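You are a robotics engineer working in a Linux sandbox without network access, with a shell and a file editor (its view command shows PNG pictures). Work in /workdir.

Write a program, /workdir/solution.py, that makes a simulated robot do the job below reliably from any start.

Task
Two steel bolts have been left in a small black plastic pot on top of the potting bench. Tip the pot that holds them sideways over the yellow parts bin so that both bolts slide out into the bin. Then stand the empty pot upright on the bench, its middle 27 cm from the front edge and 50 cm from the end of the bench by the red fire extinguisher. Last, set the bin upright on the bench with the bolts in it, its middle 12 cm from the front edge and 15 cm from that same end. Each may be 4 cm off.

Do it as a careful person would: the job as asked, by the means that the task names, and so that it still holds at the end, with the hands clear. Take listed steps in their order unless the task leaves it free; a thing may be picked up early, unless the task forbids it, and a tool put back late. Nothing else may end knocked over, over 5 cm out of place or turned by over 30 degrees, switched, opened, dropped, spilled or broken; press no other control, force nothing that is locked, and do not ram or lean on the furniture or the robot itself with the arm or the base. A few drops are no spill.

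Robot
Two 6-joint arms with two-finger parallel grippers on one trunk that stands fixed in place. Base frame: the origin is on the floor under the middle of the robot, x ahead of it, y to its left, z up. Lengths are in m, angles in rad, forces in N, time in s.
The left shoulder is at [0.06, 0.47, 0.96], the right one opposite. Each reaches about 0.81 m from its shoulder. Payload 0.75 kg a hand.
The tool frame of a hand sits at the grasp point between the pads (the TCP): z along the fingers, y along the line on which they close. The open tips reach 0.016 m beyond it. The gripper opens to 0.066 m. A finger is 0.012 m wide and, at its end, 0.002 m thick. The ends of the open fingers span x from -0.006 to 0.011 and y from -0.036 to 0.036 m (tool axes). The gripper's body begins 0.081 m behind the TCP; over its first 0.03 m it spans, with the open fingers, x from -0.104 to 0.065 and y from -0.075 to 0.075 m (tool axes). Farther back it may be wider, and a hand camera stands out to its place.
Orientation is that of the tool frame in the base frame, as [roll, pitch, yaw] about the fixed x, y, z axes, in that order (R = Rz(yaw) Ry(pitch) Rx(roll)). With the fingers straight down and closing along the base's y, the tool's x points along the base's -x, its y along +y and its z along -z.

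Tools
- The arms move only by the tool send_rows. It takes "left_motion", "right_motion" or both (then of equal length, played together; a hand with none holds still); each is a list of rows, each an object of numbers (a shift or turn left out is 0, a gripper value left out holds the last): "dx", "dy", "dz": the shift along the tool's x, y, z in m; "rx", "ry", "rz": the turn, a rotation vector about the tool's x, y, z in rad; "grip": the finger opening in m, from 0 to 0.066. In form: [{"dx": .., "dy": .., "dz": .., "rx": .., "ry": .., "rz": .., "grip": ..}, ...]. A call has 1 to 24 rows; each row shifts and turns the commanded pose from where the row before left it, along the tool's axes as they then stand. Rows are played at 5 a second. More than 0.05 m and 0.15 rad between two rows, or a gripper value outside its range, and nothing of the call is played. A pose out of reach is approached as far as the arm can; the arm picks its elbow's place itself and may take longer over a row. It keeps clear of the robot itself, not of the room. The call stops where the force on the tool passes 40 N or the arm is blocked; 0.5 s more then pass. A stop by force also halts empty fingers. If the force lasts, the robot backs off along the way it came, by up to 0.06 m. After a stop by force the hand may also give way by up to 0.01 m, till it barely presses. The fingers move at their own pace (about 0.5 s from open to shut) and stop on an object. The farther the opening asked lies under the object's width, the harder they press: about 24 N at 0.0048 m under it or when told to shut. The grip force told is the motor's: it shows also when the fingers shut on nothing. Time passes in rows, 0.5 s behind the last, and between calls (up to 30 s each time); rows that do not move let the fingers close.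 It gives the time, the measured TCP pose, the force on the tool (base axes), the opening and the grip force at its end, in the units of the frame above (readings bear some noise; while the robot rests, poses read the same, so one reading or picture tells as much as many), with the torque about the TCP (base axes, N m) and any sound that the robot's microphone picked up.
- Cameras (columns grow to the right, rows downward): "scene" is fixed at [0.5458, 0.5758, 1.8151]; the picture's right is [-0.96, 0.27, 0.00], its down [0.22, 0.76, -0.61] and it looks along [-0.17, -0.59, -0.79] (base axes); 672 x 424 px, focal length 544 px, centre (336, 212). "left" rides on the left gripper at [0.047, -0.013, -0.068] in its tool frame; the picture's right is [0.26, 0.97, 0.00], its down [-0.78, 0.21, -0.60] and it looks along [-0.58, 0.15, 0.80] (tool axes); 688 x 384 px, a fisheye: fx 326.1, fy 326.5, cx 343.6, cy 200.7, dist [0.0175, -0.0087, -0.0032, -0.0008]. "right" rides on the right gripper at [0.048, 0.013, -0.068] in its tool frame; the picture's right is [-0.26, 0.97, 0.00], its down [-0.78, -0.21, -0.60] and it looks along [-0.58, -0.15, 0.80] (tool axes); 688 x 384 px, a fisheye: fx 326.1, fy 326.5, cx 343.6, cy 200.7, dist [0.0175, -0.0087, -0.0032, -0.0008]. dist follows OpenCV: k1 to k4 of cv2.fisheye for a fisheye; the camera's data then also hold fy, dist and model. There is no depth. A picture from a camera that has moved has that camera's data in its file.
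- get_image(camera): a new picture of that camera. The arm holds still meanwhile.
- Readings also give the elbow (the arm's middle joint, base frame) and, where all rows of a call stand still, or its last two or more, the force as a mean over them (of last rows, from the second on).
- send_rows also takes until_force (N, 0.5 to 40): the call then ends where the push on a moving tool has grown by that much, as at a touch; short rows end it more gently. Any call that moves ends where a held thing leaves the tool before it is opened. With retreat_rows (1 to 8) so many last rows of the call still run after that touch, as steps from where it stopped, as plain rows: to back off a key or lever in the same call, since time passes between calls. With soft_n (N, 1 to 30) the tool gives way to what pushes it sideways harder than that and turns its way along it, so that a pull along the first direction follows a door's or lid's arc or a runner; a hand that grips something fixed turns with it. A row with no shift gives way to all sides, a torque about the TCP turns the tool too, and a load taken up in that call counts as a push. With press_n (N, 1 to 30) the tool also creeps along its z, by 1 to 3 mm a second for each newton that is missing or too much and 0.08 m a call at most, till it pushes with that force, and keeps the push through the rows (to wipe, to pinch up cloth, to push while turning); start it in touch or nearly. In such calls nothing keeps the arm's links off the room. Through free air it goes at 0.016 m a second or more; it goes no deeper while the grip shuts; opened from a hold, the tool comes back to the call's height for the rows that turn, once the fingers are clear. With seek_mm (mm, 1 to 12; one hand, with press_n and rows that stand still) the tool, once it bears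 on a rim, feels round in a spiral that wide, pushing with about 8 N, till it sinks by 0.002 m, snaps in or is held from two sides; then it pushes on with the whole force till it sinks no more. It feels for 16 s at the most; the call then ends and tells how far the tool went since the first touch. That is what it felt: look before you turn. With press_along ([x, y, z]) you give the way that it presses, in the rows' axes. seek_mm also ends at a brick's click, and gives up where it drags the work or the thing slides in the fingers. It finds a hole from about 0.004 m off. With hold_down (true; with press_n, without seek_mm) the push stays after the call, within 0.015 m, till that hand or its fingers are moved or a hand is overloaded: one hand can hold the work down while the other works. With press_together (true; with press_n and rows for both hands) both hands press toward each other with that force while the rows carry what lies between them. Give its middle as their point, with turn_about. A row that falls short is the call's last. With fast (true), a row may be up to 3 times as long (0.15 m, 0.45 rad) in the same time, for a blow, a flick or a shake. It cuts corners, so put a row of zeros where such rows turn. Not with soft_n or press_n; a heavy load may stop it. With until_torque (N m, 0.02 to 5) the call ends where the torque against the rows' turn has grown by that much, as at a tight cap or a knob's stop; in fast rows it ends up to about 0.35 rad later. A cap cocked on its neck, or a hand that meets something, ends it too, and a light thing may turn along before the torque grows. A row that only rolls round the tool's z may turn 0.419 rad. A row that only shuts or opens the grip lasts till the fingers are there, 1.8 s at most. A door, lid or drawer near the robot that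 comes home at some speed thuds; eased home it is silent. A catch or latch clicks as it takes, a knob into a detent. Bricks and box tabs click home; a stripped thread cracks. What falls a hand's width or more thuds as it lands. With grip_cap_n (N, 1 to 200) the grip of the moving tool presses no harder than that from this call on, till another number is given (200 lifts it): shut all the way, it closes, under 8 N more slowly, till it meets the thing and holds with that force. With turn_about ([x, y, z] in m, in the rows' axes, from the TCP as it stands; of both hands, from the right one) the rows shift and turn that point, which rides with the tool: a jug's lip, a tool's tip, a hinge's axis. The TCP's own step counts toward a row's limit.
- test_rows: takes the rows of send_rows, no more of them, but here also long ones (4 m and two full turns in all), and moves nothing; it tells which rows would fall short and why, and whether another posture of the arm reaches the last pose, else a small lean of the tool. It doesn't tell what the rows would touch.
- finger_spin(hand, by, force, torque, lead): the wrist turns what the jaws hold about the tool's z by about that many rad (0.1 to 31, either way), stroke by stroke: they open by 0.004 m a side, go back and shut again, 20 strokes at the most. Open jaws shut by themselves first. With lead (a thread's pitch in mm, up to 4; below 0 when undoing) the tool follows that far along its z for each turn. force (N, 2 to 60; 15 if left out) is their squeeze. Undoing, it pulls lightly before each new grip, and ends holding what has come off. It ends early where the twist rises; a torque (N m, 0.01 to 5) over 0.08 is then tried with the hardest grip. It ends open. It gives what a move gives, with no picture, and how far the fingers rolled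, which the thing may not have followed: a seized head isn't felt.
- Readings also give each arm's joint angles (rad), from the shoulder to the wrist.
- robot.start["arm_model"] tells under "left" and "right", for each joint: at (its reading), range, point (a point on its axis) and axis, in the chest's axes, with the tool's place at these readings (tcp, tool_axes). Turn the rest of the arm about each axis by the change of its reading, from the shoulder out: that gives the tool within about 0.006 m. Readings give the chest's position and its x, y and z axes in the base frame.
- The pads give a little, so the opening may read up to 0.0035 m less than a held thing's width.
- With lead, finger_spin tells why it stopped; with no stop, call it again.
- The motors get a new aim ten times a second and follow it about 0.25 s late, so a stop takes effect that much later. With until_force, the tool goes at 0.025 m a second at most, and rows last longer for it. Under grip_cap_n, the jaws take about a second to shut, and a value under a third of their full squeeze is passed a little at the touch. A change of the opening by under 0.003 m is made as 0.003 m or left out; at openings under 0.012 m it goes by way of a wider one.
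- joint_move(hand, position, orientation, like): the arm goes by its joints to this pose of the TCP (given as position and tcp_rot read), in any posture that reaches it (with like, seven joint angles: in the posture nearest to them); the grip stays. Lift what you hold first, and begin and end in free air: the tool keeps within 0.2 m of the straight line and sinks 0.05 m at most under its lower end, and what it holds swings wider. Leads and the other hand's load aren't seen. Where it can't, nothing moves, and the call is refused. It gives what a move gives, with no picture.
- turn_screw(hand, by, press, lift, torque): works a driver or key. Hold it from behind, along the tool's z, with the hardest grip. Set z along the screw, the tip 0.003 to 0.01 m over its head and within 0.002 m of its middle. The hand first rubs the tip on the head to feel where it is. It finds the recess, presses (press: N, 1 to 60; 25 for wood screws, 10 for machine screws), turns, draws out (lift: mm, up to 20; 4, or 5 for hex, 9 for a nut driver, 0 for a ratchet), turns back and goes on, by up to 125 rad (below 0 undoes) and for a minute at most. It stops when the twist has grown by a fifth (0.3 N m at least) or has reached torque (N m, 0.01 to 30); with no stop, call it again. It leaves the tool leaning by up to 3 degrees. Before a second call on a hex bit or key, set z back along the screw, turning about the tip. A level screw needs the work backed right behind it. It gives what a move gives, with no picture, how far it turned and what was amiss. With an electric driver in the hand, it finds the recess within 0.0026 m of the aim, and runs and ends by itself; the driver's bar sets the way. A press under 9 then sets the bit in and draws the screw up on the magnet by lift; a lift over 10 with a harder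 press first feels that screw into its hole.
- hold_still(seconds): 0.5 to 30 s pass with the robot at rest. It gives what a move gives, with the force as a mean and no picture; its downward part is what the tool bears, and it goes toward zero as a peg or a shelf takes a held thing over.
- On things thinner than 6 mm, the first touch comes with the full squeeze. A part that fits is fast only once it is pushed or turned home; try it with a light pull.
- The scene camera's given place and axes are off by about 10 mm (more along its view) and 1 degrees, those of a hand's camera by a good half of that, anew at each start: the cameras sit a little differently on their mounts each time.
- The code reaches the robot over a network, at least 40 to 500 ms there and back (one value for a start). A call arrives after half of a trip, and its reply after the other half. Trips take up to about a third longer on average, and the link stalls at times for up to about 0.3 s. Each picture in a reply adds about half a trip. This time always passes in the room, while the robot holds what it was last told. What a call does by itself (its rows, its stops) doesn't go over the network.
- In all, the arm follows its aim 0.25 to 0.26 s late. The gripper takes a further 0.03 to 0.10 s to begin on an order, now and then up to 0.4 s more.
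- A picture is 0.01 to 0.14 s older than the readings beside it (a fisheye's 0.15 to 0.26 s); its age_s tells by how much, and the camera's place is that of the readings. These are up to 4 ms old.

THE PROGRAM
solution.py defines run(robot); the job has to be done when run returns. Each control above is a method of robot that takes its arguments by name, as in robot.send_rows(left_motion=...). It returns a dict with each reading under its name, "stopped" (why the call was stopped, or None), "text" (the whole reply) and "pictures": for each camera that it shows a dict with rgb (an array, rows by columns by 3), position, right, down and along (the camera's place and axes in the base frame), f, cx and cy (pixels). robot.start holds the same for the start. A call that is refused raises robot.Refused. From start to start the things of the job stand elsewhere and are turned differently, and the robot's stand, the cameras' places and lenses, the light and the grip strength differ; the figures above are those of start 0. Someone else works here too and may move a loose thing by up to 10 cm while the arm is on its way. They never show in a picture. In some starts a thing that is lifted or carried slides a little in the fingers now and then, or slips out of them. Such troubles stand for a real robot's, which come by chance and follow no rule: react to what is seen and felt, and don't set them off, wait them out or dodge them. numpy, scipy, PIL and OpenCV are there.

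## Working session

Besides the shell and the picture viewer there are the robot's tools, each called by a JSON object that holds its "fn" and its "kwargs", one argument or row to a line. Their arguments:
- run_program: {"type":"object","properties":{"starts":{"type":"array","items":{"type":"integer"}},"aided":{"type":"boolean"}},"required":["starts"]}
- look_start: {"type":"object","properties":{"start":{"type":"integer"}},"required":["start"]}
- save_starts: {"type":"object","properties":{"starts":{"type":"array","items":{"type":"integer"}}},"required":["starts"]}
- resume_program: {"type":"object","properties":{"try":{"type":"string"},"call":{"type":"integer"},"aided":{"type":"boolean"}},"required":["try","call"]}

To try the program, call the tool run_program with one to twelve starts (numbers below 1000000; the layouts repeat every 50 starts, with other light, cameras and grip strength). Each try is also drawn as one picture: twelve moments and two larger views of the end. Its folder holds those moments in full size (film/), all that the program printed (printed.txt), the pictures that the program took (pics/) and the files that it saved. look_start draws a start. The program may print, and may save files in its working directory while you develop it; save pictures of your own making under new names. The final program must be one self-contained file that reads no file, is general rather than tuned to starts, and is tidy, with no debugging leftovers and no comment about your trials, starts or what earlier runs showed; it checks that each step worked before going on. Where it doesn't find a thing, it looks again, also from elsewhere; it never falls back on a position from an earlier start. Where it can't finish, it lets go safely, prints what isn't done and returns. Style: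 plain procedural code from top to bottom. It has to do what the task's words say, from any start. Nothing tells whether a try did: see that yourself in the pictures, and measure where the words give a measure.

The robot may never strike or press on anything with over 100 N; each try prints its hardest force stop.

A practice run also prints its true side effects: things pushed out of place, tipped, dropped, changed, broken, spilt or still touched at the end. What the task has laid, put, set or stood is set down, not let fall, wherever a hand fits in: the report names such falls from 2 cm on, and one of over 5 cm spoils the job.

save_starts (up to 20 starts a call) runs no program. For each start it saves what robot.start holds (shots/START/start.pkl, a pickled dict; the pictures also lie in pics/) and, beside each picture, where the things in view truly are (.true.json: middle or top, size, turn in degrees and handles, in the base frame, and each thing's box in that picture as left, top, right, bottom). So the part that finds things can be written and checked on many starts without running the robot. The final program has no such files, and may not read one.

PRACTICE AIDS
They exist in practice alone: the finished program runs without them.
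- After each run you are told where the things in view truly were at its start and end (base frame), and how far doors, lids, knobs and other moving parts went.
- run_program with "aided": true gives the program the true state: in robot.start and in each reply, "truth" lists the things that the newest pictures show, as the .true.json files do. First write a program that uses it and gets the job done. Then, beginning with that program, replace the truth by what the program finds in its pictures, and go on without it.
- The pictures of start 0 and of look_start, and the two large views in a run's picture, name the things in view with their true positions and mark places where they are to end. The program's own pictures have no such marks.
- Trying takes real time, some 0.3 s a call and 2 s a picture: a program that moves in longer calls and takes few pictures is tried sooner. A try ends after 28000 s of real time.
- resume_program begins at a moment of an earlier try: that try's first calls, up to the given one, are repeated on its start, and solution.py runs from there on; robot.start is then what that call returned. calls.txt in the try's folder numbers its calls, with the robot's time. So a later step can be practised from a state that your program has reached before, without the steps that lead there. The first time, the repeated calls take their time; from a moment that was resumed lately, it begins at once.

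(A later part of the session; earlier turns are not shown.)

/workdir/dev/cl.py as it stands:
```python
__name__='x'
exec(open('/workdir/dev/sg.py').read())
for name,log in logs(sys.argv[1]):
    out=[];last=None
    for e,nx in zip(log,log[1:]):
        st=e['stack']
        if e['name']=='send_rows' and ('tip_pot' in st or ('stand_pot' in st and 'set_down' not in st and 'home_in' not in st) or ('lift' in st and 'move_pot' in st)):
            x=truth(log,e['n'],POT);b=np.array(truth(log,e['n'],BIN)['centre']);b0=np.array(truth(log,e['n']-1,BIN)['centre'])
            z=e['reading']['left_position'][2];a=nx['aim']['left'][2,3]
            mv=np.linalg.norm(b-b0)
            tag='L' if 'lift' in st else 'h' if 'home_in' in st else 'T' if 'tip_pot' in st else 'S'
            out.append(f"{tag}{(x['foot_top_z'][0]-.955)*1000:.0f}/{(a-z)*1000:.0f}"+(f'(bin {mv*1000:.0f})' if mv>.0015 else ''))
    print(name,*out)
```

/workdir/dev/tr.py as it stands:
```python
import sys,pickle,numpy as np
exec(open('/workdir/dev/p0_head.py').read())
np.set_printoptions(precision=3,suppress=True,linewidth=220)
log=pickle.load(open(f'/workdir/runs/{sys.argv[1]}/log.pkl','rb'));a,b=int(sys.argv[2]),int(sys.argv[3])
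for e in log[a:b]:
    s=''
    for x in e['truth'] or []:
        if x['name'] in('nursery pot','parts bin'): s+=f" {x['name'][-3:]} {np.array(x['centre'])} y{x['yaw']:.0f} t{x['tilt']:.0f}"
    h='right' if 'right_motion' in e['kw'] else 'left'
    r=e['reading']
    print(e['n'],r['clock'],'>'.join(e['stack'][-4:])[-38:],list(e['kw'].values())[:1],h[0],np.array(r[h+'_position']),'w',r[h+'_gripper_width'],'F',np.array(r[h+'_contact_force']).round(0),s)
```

{"fn": "run_program", "kwargs": {
  "starts": [15,26,28,6,24,36,37,38,39,40,41,42],
  "aided": true
}}

```text
start 15: the program ran to its end; ended at 220 s after 117 calls; force stops 0; side effects: none; picture: runs/018_start15/film.png
truly, at the start (base frame, m): nursery pot middle [0.512, 0.093, 0.926], turned 0.0 degrees; parts bin middle [0.516, -0.093, 0.917], turned 152.0 degrees; medium hex bolt middle [0.511, 0.096, 0.893], turned 26.0 degrees; medium hex bolt middle [0.516, 0.101, 0.902], turned -24.0 degrees; potting bench top top [0.68, 0.67, 0.88], turned 0.0 degrees; measuring jug middle [0.49, 0.55, 0.952], turned -90.0 degrees; clay pot middle [0.48, 0.75, 0.927], turned 0.0 degrees; funnel middle [0.65, 0.39, 0.942], turned 0.0 degrees
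truly, at the end (base frame, m): nursery pot middle [0.645, 0.097, 0.927], turned 36.0 degrees; parts bin middle [0.495, -0.241, 0.917], turned 80.0 degrees; medium hex bolt middle [0.481, -0.258, 0.89], turned 141.0 degrees; measuring jug middle [0.49, 0.55, 0.952], turned -90.0 degrees; funnel middle [0.65, 0.39, 0.942], turned 0.0 degrees
Done: both bolts are in the bin, and the pot and the bin stand at their places
corner [ 0.373 -0.392] tips 1 bolts {'bin': 2, 'pot': 0}

start 26: the program ran to its end; ended at 219 s after 117 calls; force stops 0; side effects: none; picture: runs/018_start26/film.png
truly, at the start (base frame, m): nursery pot middle [0.462, 0.163, 0.926], turned 0.0 degrees; parts bin middle [0.461, -0.097, 0.917], turned 114.0 degrees; medium hex bolt middle [0.461, 0.166, 0.893], turned 26.0 degrees; medium hex bolt middle [0.466, 0.171, 0.902], turned -24.0 degrees; potting bench top top [0.63, 0.72, 0.88], turned 0.0 degrees; measuring jug middle [0.44, 0.6, 0.952], turned -90.0 degrees; funnel middle [0.6, 0.44, 0.942], turned 0.0 degrees; clay pot middle [0.43, 0.8, 0.927], turned 0.0 degrees; plant food cap middle [0.72, 0.58, 1.038], turned -90.0 degrees
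truly, at the end (base frame, m): nursery pot middle [0.588, 0.13, 0.927], turned 0.0 degrees; parts bin middle [0.43, -0.221, 0.917], turned 115.0 degrees; medium hex bolt middle [0.469, -0.235, 0.892], turned 52.0 degrees; medium hex bolt middle [0.439, -0.19, 0.892], turned -165.0 degrees
Done: both bolts are in the bin, and the pot and the bin stand at their places
corner [ 0.322 -0.366] tips 1 bolts {'bin': 2, 'pot': 0}

start 28: the program ran to its end; ended at 234 s after 112 calls; force stops 0; side effects: hex bolt on the floor; picture: runs/018_start28/film.png
truly, at the start (base frame, m): nursery pot middle [0.462, 0.119, 0.926], turned 0.0 degrees; parts bin middle [0.491, -0.071, 0.917], turned -135.0 degrees; medium hex bolt middle [0.461, 0.122, 0.893], turned 26.0 degrees; medium hex bolt middle [0.466, 0.127, 0.902], turned -24.0 degrees; potting bench top top [0.63, 0.67, 0.88], turned 0.0 degrees; measuring jug middle [0.44, 0.55, 0.952], turned -90.0 degrees; clay pot middle [0.43, 0.75, 0.927], turned 0.0 degrees; funnel middle [0.6, 0.39, 0.942], turned 0.0 degrees; plant food cap middle [0.72, 0.53, 1.038], turned -90.0 degrees
truly, at the end (base frame, m): nursery pot middle [0.58, 0.096, 0.927], turned -1.0 degrees; parts bin middle [0.105, -0.481, 0.037], turned 93.0 degrees; medium hex bolt middle [0.097, -0.173, 0.055], turned -135.0 degrees; medium hex bolt middle [0.206, -0.261, 0.006], turned 126.0 degrees; funnel middle [0.6, 0.39, 0.942], turned 0.0 degrees
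Giving up: the bin wasn't found standing on the bench
Not done: tip both bolts from the pot into the bin
Not done: stand the pot at its place
Not done: set the bin at its place
corner [ 0.314 -0.406] tips 1 bolts {'bin': 0, 'pot': 0}

start 6: the program ran to its end; ended at 228 s after 123 calls; force stops 0; side effects: none; picture: runs/018_start6/film.png
truly, at the start (base frame, m): nursery pot middle [0.512, 0.312, 0.926], turned 0.0 degrees; parts bin middle [0.531, 0.139, 0.917], turned 35.0 degrees; medium hex bolt middle [0.511, 0.315, 0.893], turned 26.0 degrees; medium hex bolt middle [0.516, 0.32, 0.902], turned -24.0 degrees
truly, at the end (base frame, m): nursery pot middle [0.644, 0.204, 0.927], turned -47.0 degrees; parts bin middle [0.492, -0.156, 0.917], turned 25.0 degrees; medium hex bolt middle [0.479, -0.182, 0.892], turned 55.0 degrees; medium hex bolt middle [0.514, -0.195, 0.889], turned 39.0 degrees; funnel middle [0.65, 0.49, 0.942], turned 0.0 degrees
Setback: the bin isn't where it was
  [41 t=86.1] do_step>move_pot>tip_pot>follow stopped in row 7 (left hand): the held thing left the tool; the comman
Setback: stopped in row 7 (left hand): the held thing left the tool; the commanded pose is now the measured one
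Done: both bolts are in the bin, and the pot and the bin stand at their places
corner [ 0.369 -0.304] tips 1 bolts {'bin': 2, 'pot': 0}

start 24: the program ran to its end; ended at 266 s after 142 calls; force stops 0; side effects: none; picture: runs/018_start24/film.png
truly, at the start (base frame, m): nursery pot middle [0.512, 0.239, 0.926], turned 0.0 degrees; parts bin middle [0.532, 0.061, 0.917], turned 89.0 degrees; medium hex bolt middle [0.511, 0.242, 0.893], turned 26.0 degrees; medium hex bolt middle [0.516, 0.247, 0.902], turned -24.0 degrees; measuring jug middle [0.49, 0.6, 0.952], turned -90.0 degrees; funnel middle [0.65, 0.44, 0.942], turned 0.0 degrees; clay pot middle [0.48, 0.8, 0.927], turned 0.0 degrees
truly, at the end (base frame, m): nursery pot middle [0.638, 0.14, 0.927], turned 24.0 degrees; parts bin middle [0.482, -0.205, 0.917], turned 90.0 degrees; medium hex bolt middle [0.552, -0.183, 0.892], turned -104.0 degrees; medium hex bolt middle [0.539, -0.178, 0.9], turned 30.0 degrees; funnel middle [0.65, 0.44, 0.942], turned 0.0 degrees
  [55 t=103.4] do_step>move_pot>tip_pot>follow stopped in row 5 (left hand): the held thing left the tool; the comman
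Setback: stopped in row 5 (left hand): the held thing left the tool; the commanded pose is now the measured one
Done: both bolts are in the bin, and the pot and the bin stand at their places
corner [ 0.364 -0.353] tips 1 bolts {'bin': 2, 'pot': 0}

start 36: the program ran to its end; ended at 173 s after 88 calls; force stops 0; side effects: none; picture: runs/018_start36/film.png
truly, at the start (base frame, m): nursery pot middle [0.462, 0.198, 0.926], turned 0.0 degrees; parts bin middle [0.437, -0.054, 0.917], turned -125.0 degrees; medium hex bolt middle [0.461, 0.201, 0.893], turned 26.0 degrees; medium hex bolt middle [0.466, 0.206, 0.902], turned -24.0 degrees; potting bench top top [0.63, 0.77, 0.88], turned 0.0 degrees; measuring jug middle [0.44, 0.65, 0.952], turned -90.0 degrees; funnel middle [0.6, 0.49, 0.942], turned 0.0 degrees
truly, at the end (base frame, m): nursery pot middle [0.592, 0.197, 0.927], turned 1.0 degrees; parts bin middle [0.44, -0.152, 0.917], turned -123.0 degrees; medium hex bolt middle [0.385, -0.153, 0.892], turned -35.0 degrees; medium hex bolt middle [0.405, -0.1, 0.889], turned -26.0 degrees; funnel middle [0.6, 0.49, 0.942], turned 0.0 degrees
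Done: both bolts are in the bin, and the pot and the bin stand at their places
corner [ 0.316 -0.302] tips 1 bolts {'bin': 2, 'pot': 0}

start 37: the program ran to its end; ended at 213 s after 113 calls; force stops 0; side effects: none; picture: runs/018_start37/film.png
truly, at the start (base frame, m): nursery pot middle [0.512, 0.235, 0.926], turned 0.0 degrees; parts bin middle [0.51, -0.011, 0.917], turned -140.0 degrees; medium hex bolt middle [0.516, 0.243, 0.902], turned -24.0 degrees; potting bench top top [0.68, 0.72, 0.88], turned 0.0 degrees; measuring jug middle [0.49, 0.6, 0.952], turned -90.0 degrees; funnel middle [0.65, 0.44, 0.942], turned 0.0 degrees; clay pot middle [0.48, 0.8, 0.927], turned 0.0 degrees
truly, at the end (base frame, m): nursery pot middle [0.635, 0.141, 0.927], turned -14.0 degrees; parts bin middle [0.489, -0.206, 0.917], turned -179.0 degrees; medium hex bolt middle [0.491, -0.171, 0.889], turned 109.0 degrees; medium hex bolt middle [0.53, -0.252, 0.89], turned -78.0 degrees; potting bench top top [0.68, 0.72, 0.88], turned 0.0 degrees; measuring jug middle [0.49, 0.6, 0.952], turned -90.0 degrees; funnel middle [0.65, 0.44, 0.942], turned 0.0 degrees
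Done: both bolts are in the bin, and the pot and the bin stand at their places
corner [ 0.373 -0.369] tips 1 bolts {'bin': 2, 'pot': 0}

start 38: the program ran to its end; ended at 201 s after 114 calls; force stops 0; side effects: none; picture: runs/018_start38/film.png
truly, at the start (base frame, m): nursery pot middle [0.404, 0.153, 0.926], turned 0.0 degrees; parts bin middle [0.379, -0.069, 0.917], turned 20.0 degrees; medium hex bolt middle [0.403, 0.156, 0.893], turned 26.0 degrees; medium hex bolt middle [0.408, 0.161, 0.902], turned -24.0 degrees; potting bench top top [0.63, 0.67, 0.88], turned 0.0 degrees; measuring jug middle [0.44, 0.55, 0.952], turned -90.0 degrees; clay pot middle [0.43, 0.75, 0.927], turned 0.0 degrees; funnel middle [0.6, 0.39, 0.942], turned 0.0 degrees; plant food cap middle [0.72, 0.53, 1.038], turned -90.0 degrees
truly, at the end (base frame, m): nursery pot middle [0.593, 0.092, 0.927], turned 9.0 degrees; parts bin middle [0.434, -0.247, 0.917], turned 16.0 degrees; medium hex bolt middle [0.439, -0.183, 0.892], turned 0.0 degrees; medium hex bolt middle [0.396, -0.206, 0.892], turned -69.0 degrees; measuring jug middle [0.44, 0.55, 0.952], turned -90.0 degrees; funnel middle [0.6, 0.39, 0.942], turned 0.0 degrees
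  [27 t=44.1] do_step>move_pot>lift>follow stopped in row 6 (left hand): the held thing left the tool; the comman
Setback: stopped in row 6 (left hand): the held thing left the tool; the commanded pose is now the measured one
Done: both bolts are in the bin, and the pot and the bin stand at their places
corner [ 0.32  -0.409] tips 1 bolts {'bin': 2, 'pot': 0}

start 39: the program ran to its end; ended at 388 s after 177 calls; force stops 0; side effects: none; picture: runs/018_start39/film.png
truly, at the start (base frame, m): nursery pot middle [0.512, 0.236, 0.926], turned 0.0 degrees; parts bin middle [0.495, -0.008, 0.917], turned -42.0 degrees; medium hex bolt middle [0.511, 0.239, 0.893], turned 26.0 degrees; medium hex bolt middle [0.516, 0.244, 0.902], turned -24.0 degrees; potting bench top top [0.68, 0.72, 0.88], turned 0.0 degrees; measuring jug middle [0.49, 0.6, 0.952], turned -90.0 degrees; funnel middle [0.65, 0.44, 0.942], turned 0.0 degrees; clay pot middle [0.48, 0.8, 0.927], turned 0.0 degrees
truly, at the end (base frame, m): nursery pot middle [0.646, 0.163, 0.927], turned 3.0 degrees; parts bin middle [0.5, -0.178, 0.917], turned -71.0 degrees; medium hex bolt middle [0.46, -0.219, 0.892], turned 7.0 degrees; medium hex bolt middle [0.438, -0.169, 0.89], turned 58.0 degrees; funnel middle [0.65, 0.44, 0.942], turned 0.0 degrees
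  [26 t=59.0] move_pot>make_room>move_bin>follow stopped in row 1 (left hand): the held thing left the tool; the comman
Setback: stopped in row 1 (left hand): the held thing left the tool; the commanded pose is now the measured one
  [84 t=191.5] do_step>move_pot>lift>follow stopped in row 6 (left hand): the held thing left the tool; the comman
Setback: stopped in row 6 (left hand): the held thing left the tool; the commanded pose is now the measured one
Done: both bolts are in the bin, and the pot and the bin stand at their places
corner [ 0.363 -0.346] tips 1 bolts {'bin': 2, 'pot': 0}

start 40: the program ran to its end; ended at 191 s after 86 calls; force stops 0; side effects: none; picture: runs/018_start40/film.png
truly, at the start (base frame, m): nursery pot middle [0.379, 0.253, 0.926], turned 0.0 degrees; parts bin middle [0.367, -0.002, 0.917], turned -97.0 degrees; medium hex bolt middle [0.383, 0.261, 0.902], turned -24.0 degrees; measuring jug middle [0.39, 0.65, 0.952], turned -90.0 degrees; funnel middle [0.55, 0.49, 0.942], turned 0.0 degrees; plant food cap middle [0.67, 0.63, 1.038], turned -90.0 degrees
truly, at the end (base frame, m): nursery pot middle [0.548, 0.202, 0.927], turned 8.0 degrees; parts bin middle [0.387, -0.14, 0.917], turned -91.0 degrees; medium hex bolt middle [0.344, -0.147, 0.889], turned 20.0 degrees; medium hex bolt middle [0.349, -0.108, 0.889], turned -24.0 degrees; measuring jug middle [0.39, 0.65, 0.952], turned -90.0 degrees; funnel middle [0.55, 0.49, 0.942], turned 0.0 degrees; plant food cap middle [0.67, 0.63, 1.038], turned -90.0 degrees
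Done: both bolts are in the bin, and the pot and the bin stand at their places
corner [ 0.262 -0.294] tips 1 bolts {'bin': 2, 'pot': 0}

start 41: the program ran to its end; ended at 149 s after 84 calls; force stops 0; side effects: none; picture: runs/018_start41/film.png
truly, at the start (base frame, m): nursery pot middle [0.462, 0.196, 0.926], turned 0.0 degrees; parts bin middle [0.447, -0.038, 0.917], turned 37.0 degrees; medium hex bolt middle [0.461, 0.199, 0.893], turned 26.0 degrees; medium hex bolt middle [0.466, 0.204, 0.902], turned -24.0 degrees; potting bench top top [0.63, 0.77, 0.88], turned 0.0 degrees; measuring jug middle [0.44, 0.65, 0.952], turned -90.0 degrees; funnel middle [0.6, 0.49, 0.942], turned 0.0 degrees
truly, at the end (base frame, m): nursery pot middle [0.581, 0.203, 0.927], turned 14.0 degrees; parts bin middle [0.427, -0.142, 0.917], turned 37.0 degrees; medium hex bolt middle [0.372, -0.108, 0.89], turned 155.0 degrees; medium hex bolt middle [0.418, -0.08, 0.892], turned -19.0 degrees; funnel middle [0.6, 0.49, 0.942], turned 0.0 degrees
Done: both bolts are in the bin, and the pot and the bin stand at their places
corner [ 0.314 -0.298] tips 1 bolts {'bin': 2, 'pot': 0}

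start 42: the program ran to its end; ended at 177 s after 94 calls; force stops 0; side effects: none; picture: runs/018_start42/film.png
truly, at the start (base frame, m): nursery pot middle [0.422, 0.203, 0.926], turned 0.0 degrees; parts bin middle [0.403, 0.005, 0.917], turned -80.0 degrees; medium hex bolt middle [0.421, 0.206, 0.893], turned 26.0 degrees; medium hex bolt middle [0.426, 0.211, 0.902], turned -24.0 degrees; potting bench top top [0.63, 0.72, 0.88], turned 0.0 degrees; measuring jug middle [0.44, 0.6, 0.952], turned -90.0 degrees; funnel middle [0.6, 0.44, 0.942], turned 0.0 degrees; clay pot middle [0.43, 0.8, 0.927], turned 0.0 degrees; plant food cap middle [0.72, 0.58, 1.038], turned -90.0 degrees
truly, at the end (base frame, m): nursery pot middle [0.577, 0.159, 0.927], turned 28.0 degrees; parts bin middle [0.43, -0.193, 0.917], turned -81.0 degrees; medium hex bolt middle [0.369, -0.217, 0.889], turned -58.0 degrees; medium hex bolt middle [0.396, -0.195, 0.89], turned 26.0 degrees; funnel middle [0.6, 0.44, 0.942], turned 0.0 degrees
Done: both bolts are in the bin, and the pot and the bin stand at their places
corner [ 0.318 -0.346] tips 1 bolts {'bin': 2, 'pot': 0}
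```

```bash
cd /workdir/dev; python tr.py 018_start28 14 75 | grep -v snap | cut -c1-175; echo; python tr.py 018_start6 32 46 | grep -v snap| cut -c1-175; echo; python tr.py 018_start24 46 60 | grep -v snap| cut -c1-175; python cl.py '018*'; python sh.py '018*'
```

```text
14 34.9 overview>park>travel>follow [13] l [0.305 0.468 1.158] w 0.066 F [12. -1.  9.]  pot [0.462 0.119 0.926] y0 t0 bin [ 0.491 -0.071  0.917] y-135 t0
16 47.0 take>call_up>travel>follow [19] r [ 0.452 -0.125  1.056] w 0.066 F [-17. -22. -11.]  pot [0.462 0.119 0.926] y0 t0 bin [ 0.491 -0.071  0.917] y-135 t0
18 49.3 make_room>move_bin>take>follow [3] r [ 0.462 -0.113  1.01 ] w 0.066 F [4. 6. 7.]  pot [0.462 0.119 0.926] y0 t0 bin [ 0.469 -0.087  0.918] y-136 t0
20 51.9 make_room>move_bin>take>follow [4] r [ 0.451 -0.117  0.924] w 0.066 F [16. 21.  2.]  pot [0.462 0.119 0.926] y0 t0 bin [ 0.41  -0.128  0.917] y-137 t0
21 52.9 move_bin>take>home_in>follow [2] r [ 0.45  -0.117  0.935] w 0.066 F [-2. -3. -8.]  pot [0.462 0.119 0.926] y0 t0 bin [ 0.41  -0.128  0.917] y-137 t0
22 53.7 move_bin>take>home_in>follow [1] r [ 0.451 -0.116  0.945] w 0.066 F [-2. -5. -8.]  pot [0.462 0.119 0.926] y0 t0 bin [ 0.41  -0.128  0.917] y-137 t0
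23 54.9 move_bin>take>set_grip>follow [1] r [ 0.45  -0.115  0.946] w 0.002 F [ 7.  9. -0.]  pot [0.462 0.119 0.926] y0 t0 bin [ 0.397 -0.142  0.919] y-136 t1
24 56.1 make_room>move_bin>lift>follow [3] r [ 0.451 -0.114  0.986] w 0.002 F [-6. -9. -9.]  pot [0.462 0.119 0.926] y0 t0 bin [ 0.398 -0.14   0.959] y-136 t1
25 57.1 move_bin>lift>home_in>follow [2] r [ 0.451 -0.114  0.972] w 0.002 F [19. 23.  4.]  pot [0.462 0.119 0.926] y0 t0 bin [ 0.398 -0.141  0.945] y-136 t2
26 58.2 move_pot>make_room>move_bin>follow [3] r [ 0.393 -0.098  0.967] w 0.002 F [15. 22.  2.]  pot [0.462 0.119 0.926] y0 t0 bin [ 0.339 -0.124  0.94 ] y-136 t2
27 59.4 make_room>move_bin>set_down>follow [3] r [ 0.393 -0.098  0.961] w 0.002 F [13. 22.  2.]  pot [0.462 0.119 0.926] y0 t0 bin [ 0.338 -0.125  0.934] y-136 t2
28 60.6 make_room>move_bin>set_down>follow [3] r [ 0.393 -0.098  0.956] w 0.002 F [12. 18.  2.]  pot [0.462 0.119 0.926] y0 t0 bin [ 0.338 -0.124  0.929] y-136 t2
29 61.8 make_room>move_bin>set_down>follow [3] r [ 0.392 -0.098  0.949] w 0.002 F [11. 17.  2.]  pot [0.462 0.119 0.926] y0 t0 bin [ 0.338 -0.125  0.922] y-136 t2
30 63.0 make_room>move_bin>set_down>follow [3] r [ 0.392 -0.098  0.946] w 0.002 F [11. 19.  7.]  pot [0.462 0.119 0.926] y0 t0 bin [ 0.338 -0.125  0.919] y-136 t1
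31 64.2 make_room>move_bin>set_down>follow [3] r [ 0.391 -0.099  0.947] w 0.002 F [-3. -6. -7.]  pot [0.462 0.119 0.926] y0 t0 bin [ 0.337 -0.126  0.919] y-136 t2
32 65.1 set_down>release>set_grip>follow [1] r [ 0.391 -0.099  0.947] w 0.0401 F [-2. -5. -6.]  pot [0.462 0.119 0.926] y0 t0 bin [ 0.337 -0.126  0.917] y-136 t0
33 66.7 move_bin>set_down>release>follow [5] r [ 0.392 -0.097  1.016] w 0.0401 F [-5. -9. -9.]  pot [0.462 0.119 0.926] y0 t0 bin [ 0.337 -0.126  0.917] y-136 t0
34 67.5 park>travel>rise>follow [1] r [ 0.392 -0.097  1.04 ] w 0.0401 F [ -8. -13.  -8.]  pot [0.462 0.119 0.926] y0 t0 bin [ 0.337 -0.126  0.917] y-136 t0
35 71.9 overview>park>travel>follow [19] r [ 0.304 -0.469  1.16 ] w 0.066 F [11. -0.  8.]  pot [0.462 0.119 0.926] y0 t0 bin [ 0.337 -0.126  0.917] y-136 t0
37 77.7 look_down>call_up>travel>follow [19] r [ 0.325 -0.153  1.087] w 0.066 F [ -9. -15.  -7.]  pot [0.462 0.119 0.926] y0 t0 bin [ 0.337 -0.126  0.917] y-136 t0
39 85.1 overview>park>travel>follow [19] r [ 0.304 -0.469  1.159] w 0.066 F [10.  1.  8.]  pot [0.462 0.119 0.926] y0 t0 bin [ 0.337 -0.126  0.917] y-136 t0
41 92.8 take>call_up>travel>follow [24] l [0.465 0.176 1.086] w 0.066 F [-11.  11.  -5.]  pot [0.462 0.119 0.926] y0 t0 bin [ 0.337 -0.126  0.917] y-136 t0
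42 93.5 take>call_up>travel>follow [1] l [0.463 0.157 1.085] w 0.066 F [-4.  5. -0.]  pot [0.462 0.119 0.926] y0 t0 bin [ 0.337 -0.126  0.917] y-136 t0
44 95.6 do_step>move_pot>take>follow [4] l [0.466 0.159 1.029] w 0.066 F [ 1. -3.  8.]  pot [0.462 0.119 0.926] y0 t0 bin [ 0.337 -0.126  0.917] y-136 t0
46 97.5 do_step>move_pot>take>follow [3] l [0.466 0.166 0.987] w 0.066 F [ 1. -3.  7.]  pot [0.462 0.119 0.926] y0 t0 bin [ 0.337 -0.126  0.917] y-136 t0
47 98.3 move_pot>take>home_in>follow [1] l [0.467 0.166 0.982] w 0.066 F [ 2. -2.  7.]  pot [0.462 0.119 0.926] y0 t0 bin [ 0.337 -0.126  0.917] y-136 t0
49 99.8 do_step>move_pot>take>follow [1] l [0.468 0.167 0.964] w 0.066 F [ 2. -2.  6.]  pot [0.462 0.119 0.926] y0 t0 bin [ 0.337 -0.126  0.917] y-136 t0
50 101.0 move_pot>take>set_grip>follow [1] l [0.468 0.167 0.962] w 0.0088 F [-1.  0.  5.]  pot [0.46  0.122 0.928] y-3 t2 bin [ 0.337 -0.126  0.917] y-136 t0
51 102.9 do_step>move_pot>lift>follow [7] l [0.47  0.168 1.056] w 0.0078 F [  1.  -1. -10.]  pot [0.463 0.127 1.017] y-2 t5 bin [ 0.337 -0.126  0.917] y-136 t0
52 103.9 move_pot>lift>home_in>follow [2] l [0.469 0.167 1.068] w 0.0078 F [  0.   0. -10.]  pot [0.462 0.125 1.028] y-2 t5 bin [ 0.337 -0.126  0.917] y-136 t0
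55 109.0 do_step>move_pot>tip_pot>follow [12] l [ 0.388 -0.083  1.117] w 0.0078 F [-6. 23. -7.]  pot [ 0.402 -0.082  1.064] y-60 t68 bin [ 0.337 -0.126  0.917] y-136 t0
57 111.7 do_step>move_pot>tip_pot>follow [6] l [ 0.368 -0.094  1.098] w 0.0078 F [ 3. -3.  5.]  pot [ 0.394 -0.092  1.052] y-66 t84 bin [ 0.337 -0.126  0.917] y-136 t0
58 112.8 move_pot>tip_pot>home_in>follow [3] l [ 0.368 -0.094  1.079] w 0.0078 F [ 2. -2.  5.]  pot [ 0.393 -0.091  1.033] y-66 t84 bin [ 0.337 -0.126  0.917] y-136 t0
60 118.8 do_step>move_pot>tip_pot>follow [23] l [ 0.305 -0.12   1.1  ] w 0.0078 F [-2. 23.  2.]  pot [ 0.346 -0.106  1.088] y-71 t129 bin [ 0.105 -0.481  0.037] y93 t0
61 120.3 work>do_step>move_pot>tip_pot [1.0] l [ 0.304 -0.121  1.1  ] w 0.0078 F [-2. 20.  3.]  pot [ 0.346 -0.106  1.088] y-72 t129 bin [ 0.105 -0.481  0.037] y93 t0
62 122.9 do_step>move_pot>tip_pot>follow [10] l [ 0.388 -0.091  1.092] w 0.0078 F [-0. -0. -8.]  pot [ 0.403 -0.088  1.04 ] y-60 t70 bin [ 0.105 -0.481  0.037] y93 t0
63 125.9 do_step>move_pot>stand_pot>follow [12] l [0.596 0.129 1.085] w 0.0071 F [-25.  18. -13.]  pot [0.588 0.089 1.045] y-4 t5 bin [ 0.105 -0.481  0.037] y93 t0
65 127.5 do_step>move_pot>stand_pot>follow [1] l [0.594 0.129 1.083] w 0.0071 F [-26.  19. -15.]  pot [0.584 0.088 1.045] y-1 t4 bin [ 0.105 -0.481  0.037] y93 t0
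66 128.8 do_step>move_pot>stand_pot>follow [4] l [0.595 0.127 0.985] w 0.0068 F [ 25. -20.   3.]  pot [0.584 0.087 0.946] y-2 t6 bin [ 0.105 -0.481  0.037] y93 t0
67 129.8 move_pot>stand_pot>home_in>follow [2] l [0.594 0.13  0.991] w 0.0068 F [ -1.  -0. -10.]  pot [0.583 0.09  0.951] y-1 t7 bin [ 0.105 -0.481  0.037] y93 t0
68 130.6 move_pot>stand_pot>home_in>follow [1] l [0.594 0.13  0.998] w 0.0068 F [-3.  2. -8.]  pot [0.584 0.09  0.959] y-1 t6 bin [ 0.105 -0.481  0.037] y93 t0
69 131.8 move_pot>stand_pot>set_down>follow [3] l [0.595 0.129 0.997] w 0.0068 F [ 25. -19.   5.]  pot [0.585 0.089 0.957] y-1 t6 bin [ 0.105 -0.481  0.037] y93 t0
70 133.0 move_pot>stand_pot>set_down>follow [3] l [0.595 0.13  0.987] w 0.0068 F [ 25. -18.   4.]  pot [0.584 0.089 0.947] y-2 t6 bin [ 0.105 -0.481  0.037] y93 t0
71 134.2 move_pot>stand_pot>set_down>follow [3] l [0.595 0.13  0.981] w 0.0068 F [ 23. -18.   3.]  pot [0.584 0.089 0.941] y-2 t6 bin [ 0.105 -0.481  0.037] y93 t0
72 135.3 move_pot>stand_pot>set_down>follow [3] l [0.595 0.13  0.974] w 0.0068 F [ 23. -16.   4.]  pot [0.584 0.09  0.935] y-2 t6 bin [ 0.105 -0.481  0.037] y93 t0
73 136.5 move_pot>stand_pot>set_down>follow [3] l [0.594 0.13  0.969] w 0.0068 F [ 20. -16.   3.]  pot [0.584 0.09  0.93 ] y-2 t6 bin [ 0.105 -0.481  0.037] y93 t0
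74 137.7 move_pot>stand_pot>set_down>follow [3] l [0.595 0.13  0.968] w 0.0068 F [ 20. -14.   7.]  pot [0.585 0.089 0.929] y-1 t5 bin [ 0.105 -0.481  0.037] y93 t0

32 76.0 move_pot>take>home_in>follow [1] l [0.502 0.342 1.031] w 0.0659 F [ 2. -1.  7.]  pot [0.512 0.312 0.926] y0 t0 bin [0.508 0.051 0.917] y32 t0
34 77.3 do_step>move_pot>take>follow [2] l [0.497 0.342 0.995] w 0.0659 F [ 2. -1.  7.]  pot [0.512 0.312 0.926] y0 t0 bin [0.508 0.051 0.917] y32 t0
36 78.7 do_step>move_pot>take>follow [2] l [0.494 0.342 0.968] w 0.0659 F [ 2. -2.  6.]  pot [0.512 0.312 0.926] y0 t0 bin [0.508 0.051 0.917] y32 t0
37 80.1 move_pot>take>set_grip>follow [1] l [0.493 0.342 0.967] w 0.0085 F [-2.  2.  4.]  pot [0.51  0.314 0.927] y-2 t1 bin [0.508 0.051 0.917] y32 t0
38 82.1 do_step>move_pot>lift>follow [7] l [0.493 0.341 1.064] w 0.0044 F [  1.   0. -11.]  pot [0.513 0.316 1.011] y3 t10 bin [0.508 0.051 0.917] y32 t0
41 86.1 do_step>move_pot>tip_pot>follow [12] l [0.545 0.225 1.11 ] w 0.0 F [-4.  4. -4.]  pot [0.565 0.294 0.926] y-36 t0 bin [0.508 0.051 0.917] y32 t0
42 87.1 let_go>release>set_grip>follow [1] l [0.545 0.225 1.11 ] w 0.04 F [ 2. -2.  2.]  pot [0.565 0.294 0.926] y-36 t0 bin [0.508 0.051 0.917] y32 t0
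43 88.7 work>let_go>release>follow [5] l [0.543 0.227 1.183] w 0.04 F [-14.  13. -12.]  pot [0.565 0.294 0.926] y-36 t0 bin [0.508 0.051 0.917] y32 t0
44 94.1 let_go>park>travel>follow [24] l [0.353 0.463 1.158] w 0.0659 F [14. -2.  9.]  pot [0.565 0.294 0.926] y-36 t0 bin [0.508 0.051 0.917] y32 t0
45 95.5 let_go>park>travel>follow [4] l [0.304 0.473 1.158] w 0.0659 F [12. -0.  9.]  pot [0.565 0.294 0.926] y-36 t0 bin [0.508 0.051 0.917] y32 t0

47 93.5 do_step>move_pot>take>follow [2] l [0.468 0.218 0.983] w 0.0655 F [ 1. -0.  7.]  pot [0.512 0.239 0.926] y0 t0 bin [0.479 0.005 0.917] y89 t0
49 94.9 do_step>move_pot>take>follow [2] l [0.468 0.219 0.965] w 0.0655 F [ 2. -1.  7.]  pot [0.512 0.239 0.926] y0 t0 bin [0.479 0.005 0.917] y89 t0
50 95.7 move_pot>take>home_in>follow [1] l [0.469 0.221 0.962] w 0.0655 F [ 2. -1.  7.]  pot [0.512 0.239 0.926] y0 t0 bin [0.479 0.005 0.917] y89 t0
51 97.0 move_pot>take>set_grip>follow [1] l [0.47  0.222 0.961] w 0.0067 F [0. 1. 6.]  pot [0.507 0.241 0.929] y7 t5 bin [0.479 0.005 0.917] y89 t0
52 99.0 do_step>move_pot>lift>follow [7] l [0.471 0.223 1.06 ] w 0.0033 F [  1.  -1. -10.]  pot [0.509 0.237 1.022] y3 t7 bin [0.479 0.005 0.917] y89 t0
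55 103.4 do_step>move_pot>tip_pot>follow [10] l [0.456 0.093 1.13 ] w 0.0 F [ 8. -4.  6.]  pot [0.46  0.104 0.926] y-2 t0 bin [0.479 0.002 0.917] y89 t0
56 104.5 let_go>release>set_grip>follow [1] l [0.455 0.092 1.13 ] w 0.04 F [ 5. -4.  5.]  pot [0.46  0.104 0.926] y-2 t0 bin [0.479 0.002 0.917] y89 t0
57 106.1 work>let_go>release>follow [5] l [0.453 0.095 1.204] w 0.04 F [-17.  10. -12.]  pot [0.46  0.104 0.926] y-2 t0 bin [0.479 0.002 0.917] y89 t0
58 110.8 let_go>park>travel>follow [20] l [0.302 0.469 1.158] w 0.0659 F [11. -0.  8.]  pot [0.46  0.104 0.926] y-2 t0 bin [0.479 0.002 0.917] y89 t0
018_start15 L-75/4(bin 46) L-75/4(bin 29) L7/28 L24/26 T38/3 T31/3 h8/1 T55/7(bin 21) T13/31 S39/3 S37/6 S-37/4
018_start24 L-75/15(bin 37) L-75/18(bin 19) L14/19 T-75/0(bin 3) L12/18 L24/19 T46/-8 T31/-8 h5/-7 T52/-2(bin 4) T18/22 S43/-4 S49/-4 S-17/-12
018_start26 L-75/2(bin 30) L10/21 L18/21 T28/10 T8/2 h-10/1 T42/6(bin 9) T9/29 S16/15 S35/4 S-61/23
018_start28 L-75/2(bin 40) L-75/2(bin 14) L10/23 L21/23 T37/9 T32/3 h13/3 T55/8(bin 977) T15/34 S38/4 S38/3 S-63/26
018_start36 L16/22 L26/21 T37/11 T-17/32 h-4/29 T46/21(bin 8) T42/7 S15/22 S41/4 S-33/2
018_start37 L9/19 L17/19 T51/8 T52/0 h34/1 T79/7(bin 10) T31/30 S19/5 S20/4 S-76/24
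018_start38 L-75/0 L17/15 L26/14 T40/2 T23/-4 h5/-5 T46/1(bin 9) T17/24 S46/-1 S35/6 S-51/17
018_start39 L-75/30(bin 8) L-75/29(bin 10) L-75/26(bin 8) L-75/23(bin 16) L-75/0 L14/16 L25/14 T59/0 T30/-6 h9/-6 T56/-1(bin 13) T38/22 S48/-3 S47/-0 S-35/6
018_start40 L25/13 T49/7 T-14/21 h-6/23 T50/12(bin 13) T51/5 S46/6 S48/2 S-24/-2
018_start41 L18/20 L27/21 T36/10 T-26/34 h-9/31 T41/24(bin 10) T40/6 S20/21 S28/16 S-30/-3
018_start42 L23/17 T28/10 T-16/27 h-2/28 T44/20(bin 19) T35/4 S27/22 S46/2 S-33/8
018_start6 L1/18 T-75/0 L5/16 L15/16 T30/-0 T24/-8 h3/-9 T53/-3(bin 27) T8/21 S39/-5 S30/-2 S-62/17
018_start15 dev 0.033 75 rot 0.055 75 roll limit 0.17 62 elbow 0.559 65 wrist 0.791 107
018_start24 dev 0.024 22 rot 0.046 121 roll limit 0.16 62 elbow 0.552 108 wrist 0.555 51
018_start26 dev 0.03 64 rot 0.053 69 roll limit 0.17 57 elbow 0.576 35 wrist 0.579 51
018_start28 dev 0.035 62 rot 0.062 62 roll limit 0.13 106 elbow 0.567 16 wrist 0.545 50
018_start36 dev 0.033 31 rot 0.052 31 roll limit 0.46 37 elbow 0.681 53 wrist 0.559 24
018_start37 dev 0.03 68 rot 0.056 34 roll limit 0.19 27 elbow 0.571 37 wrist 0.529 22
018_start38 dev 0.025 61 rot 0.04 61 roll limit 0.17 54 elbow 0.578 86 wrist 0.489 49
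018_start39 dev 0.039 155 rot 0.067 155 roll limit 0.15 137 elbow 0.569 119 wrist 0.391 62
018_start40 dev 0.026 47 rot 0.052 66 roll limit 0.5 31 elbow 0.681 8 wrist 0.518 22
018_start41 dev 0.035 30 rot 0.055 30 roll limit 0.11 8 elbow 0.592 54 wrist 0.546 23
018_start42 dev 0.029 50 rot 0.057 29 roll limit 0.21 55 elbow 0.578 65 wrist 0.541 23
018_start6 dev 0.026 103 rot 0.043 106 roll limit 0.18 24 elbow 0.569 97 wrist 0.555 37
```

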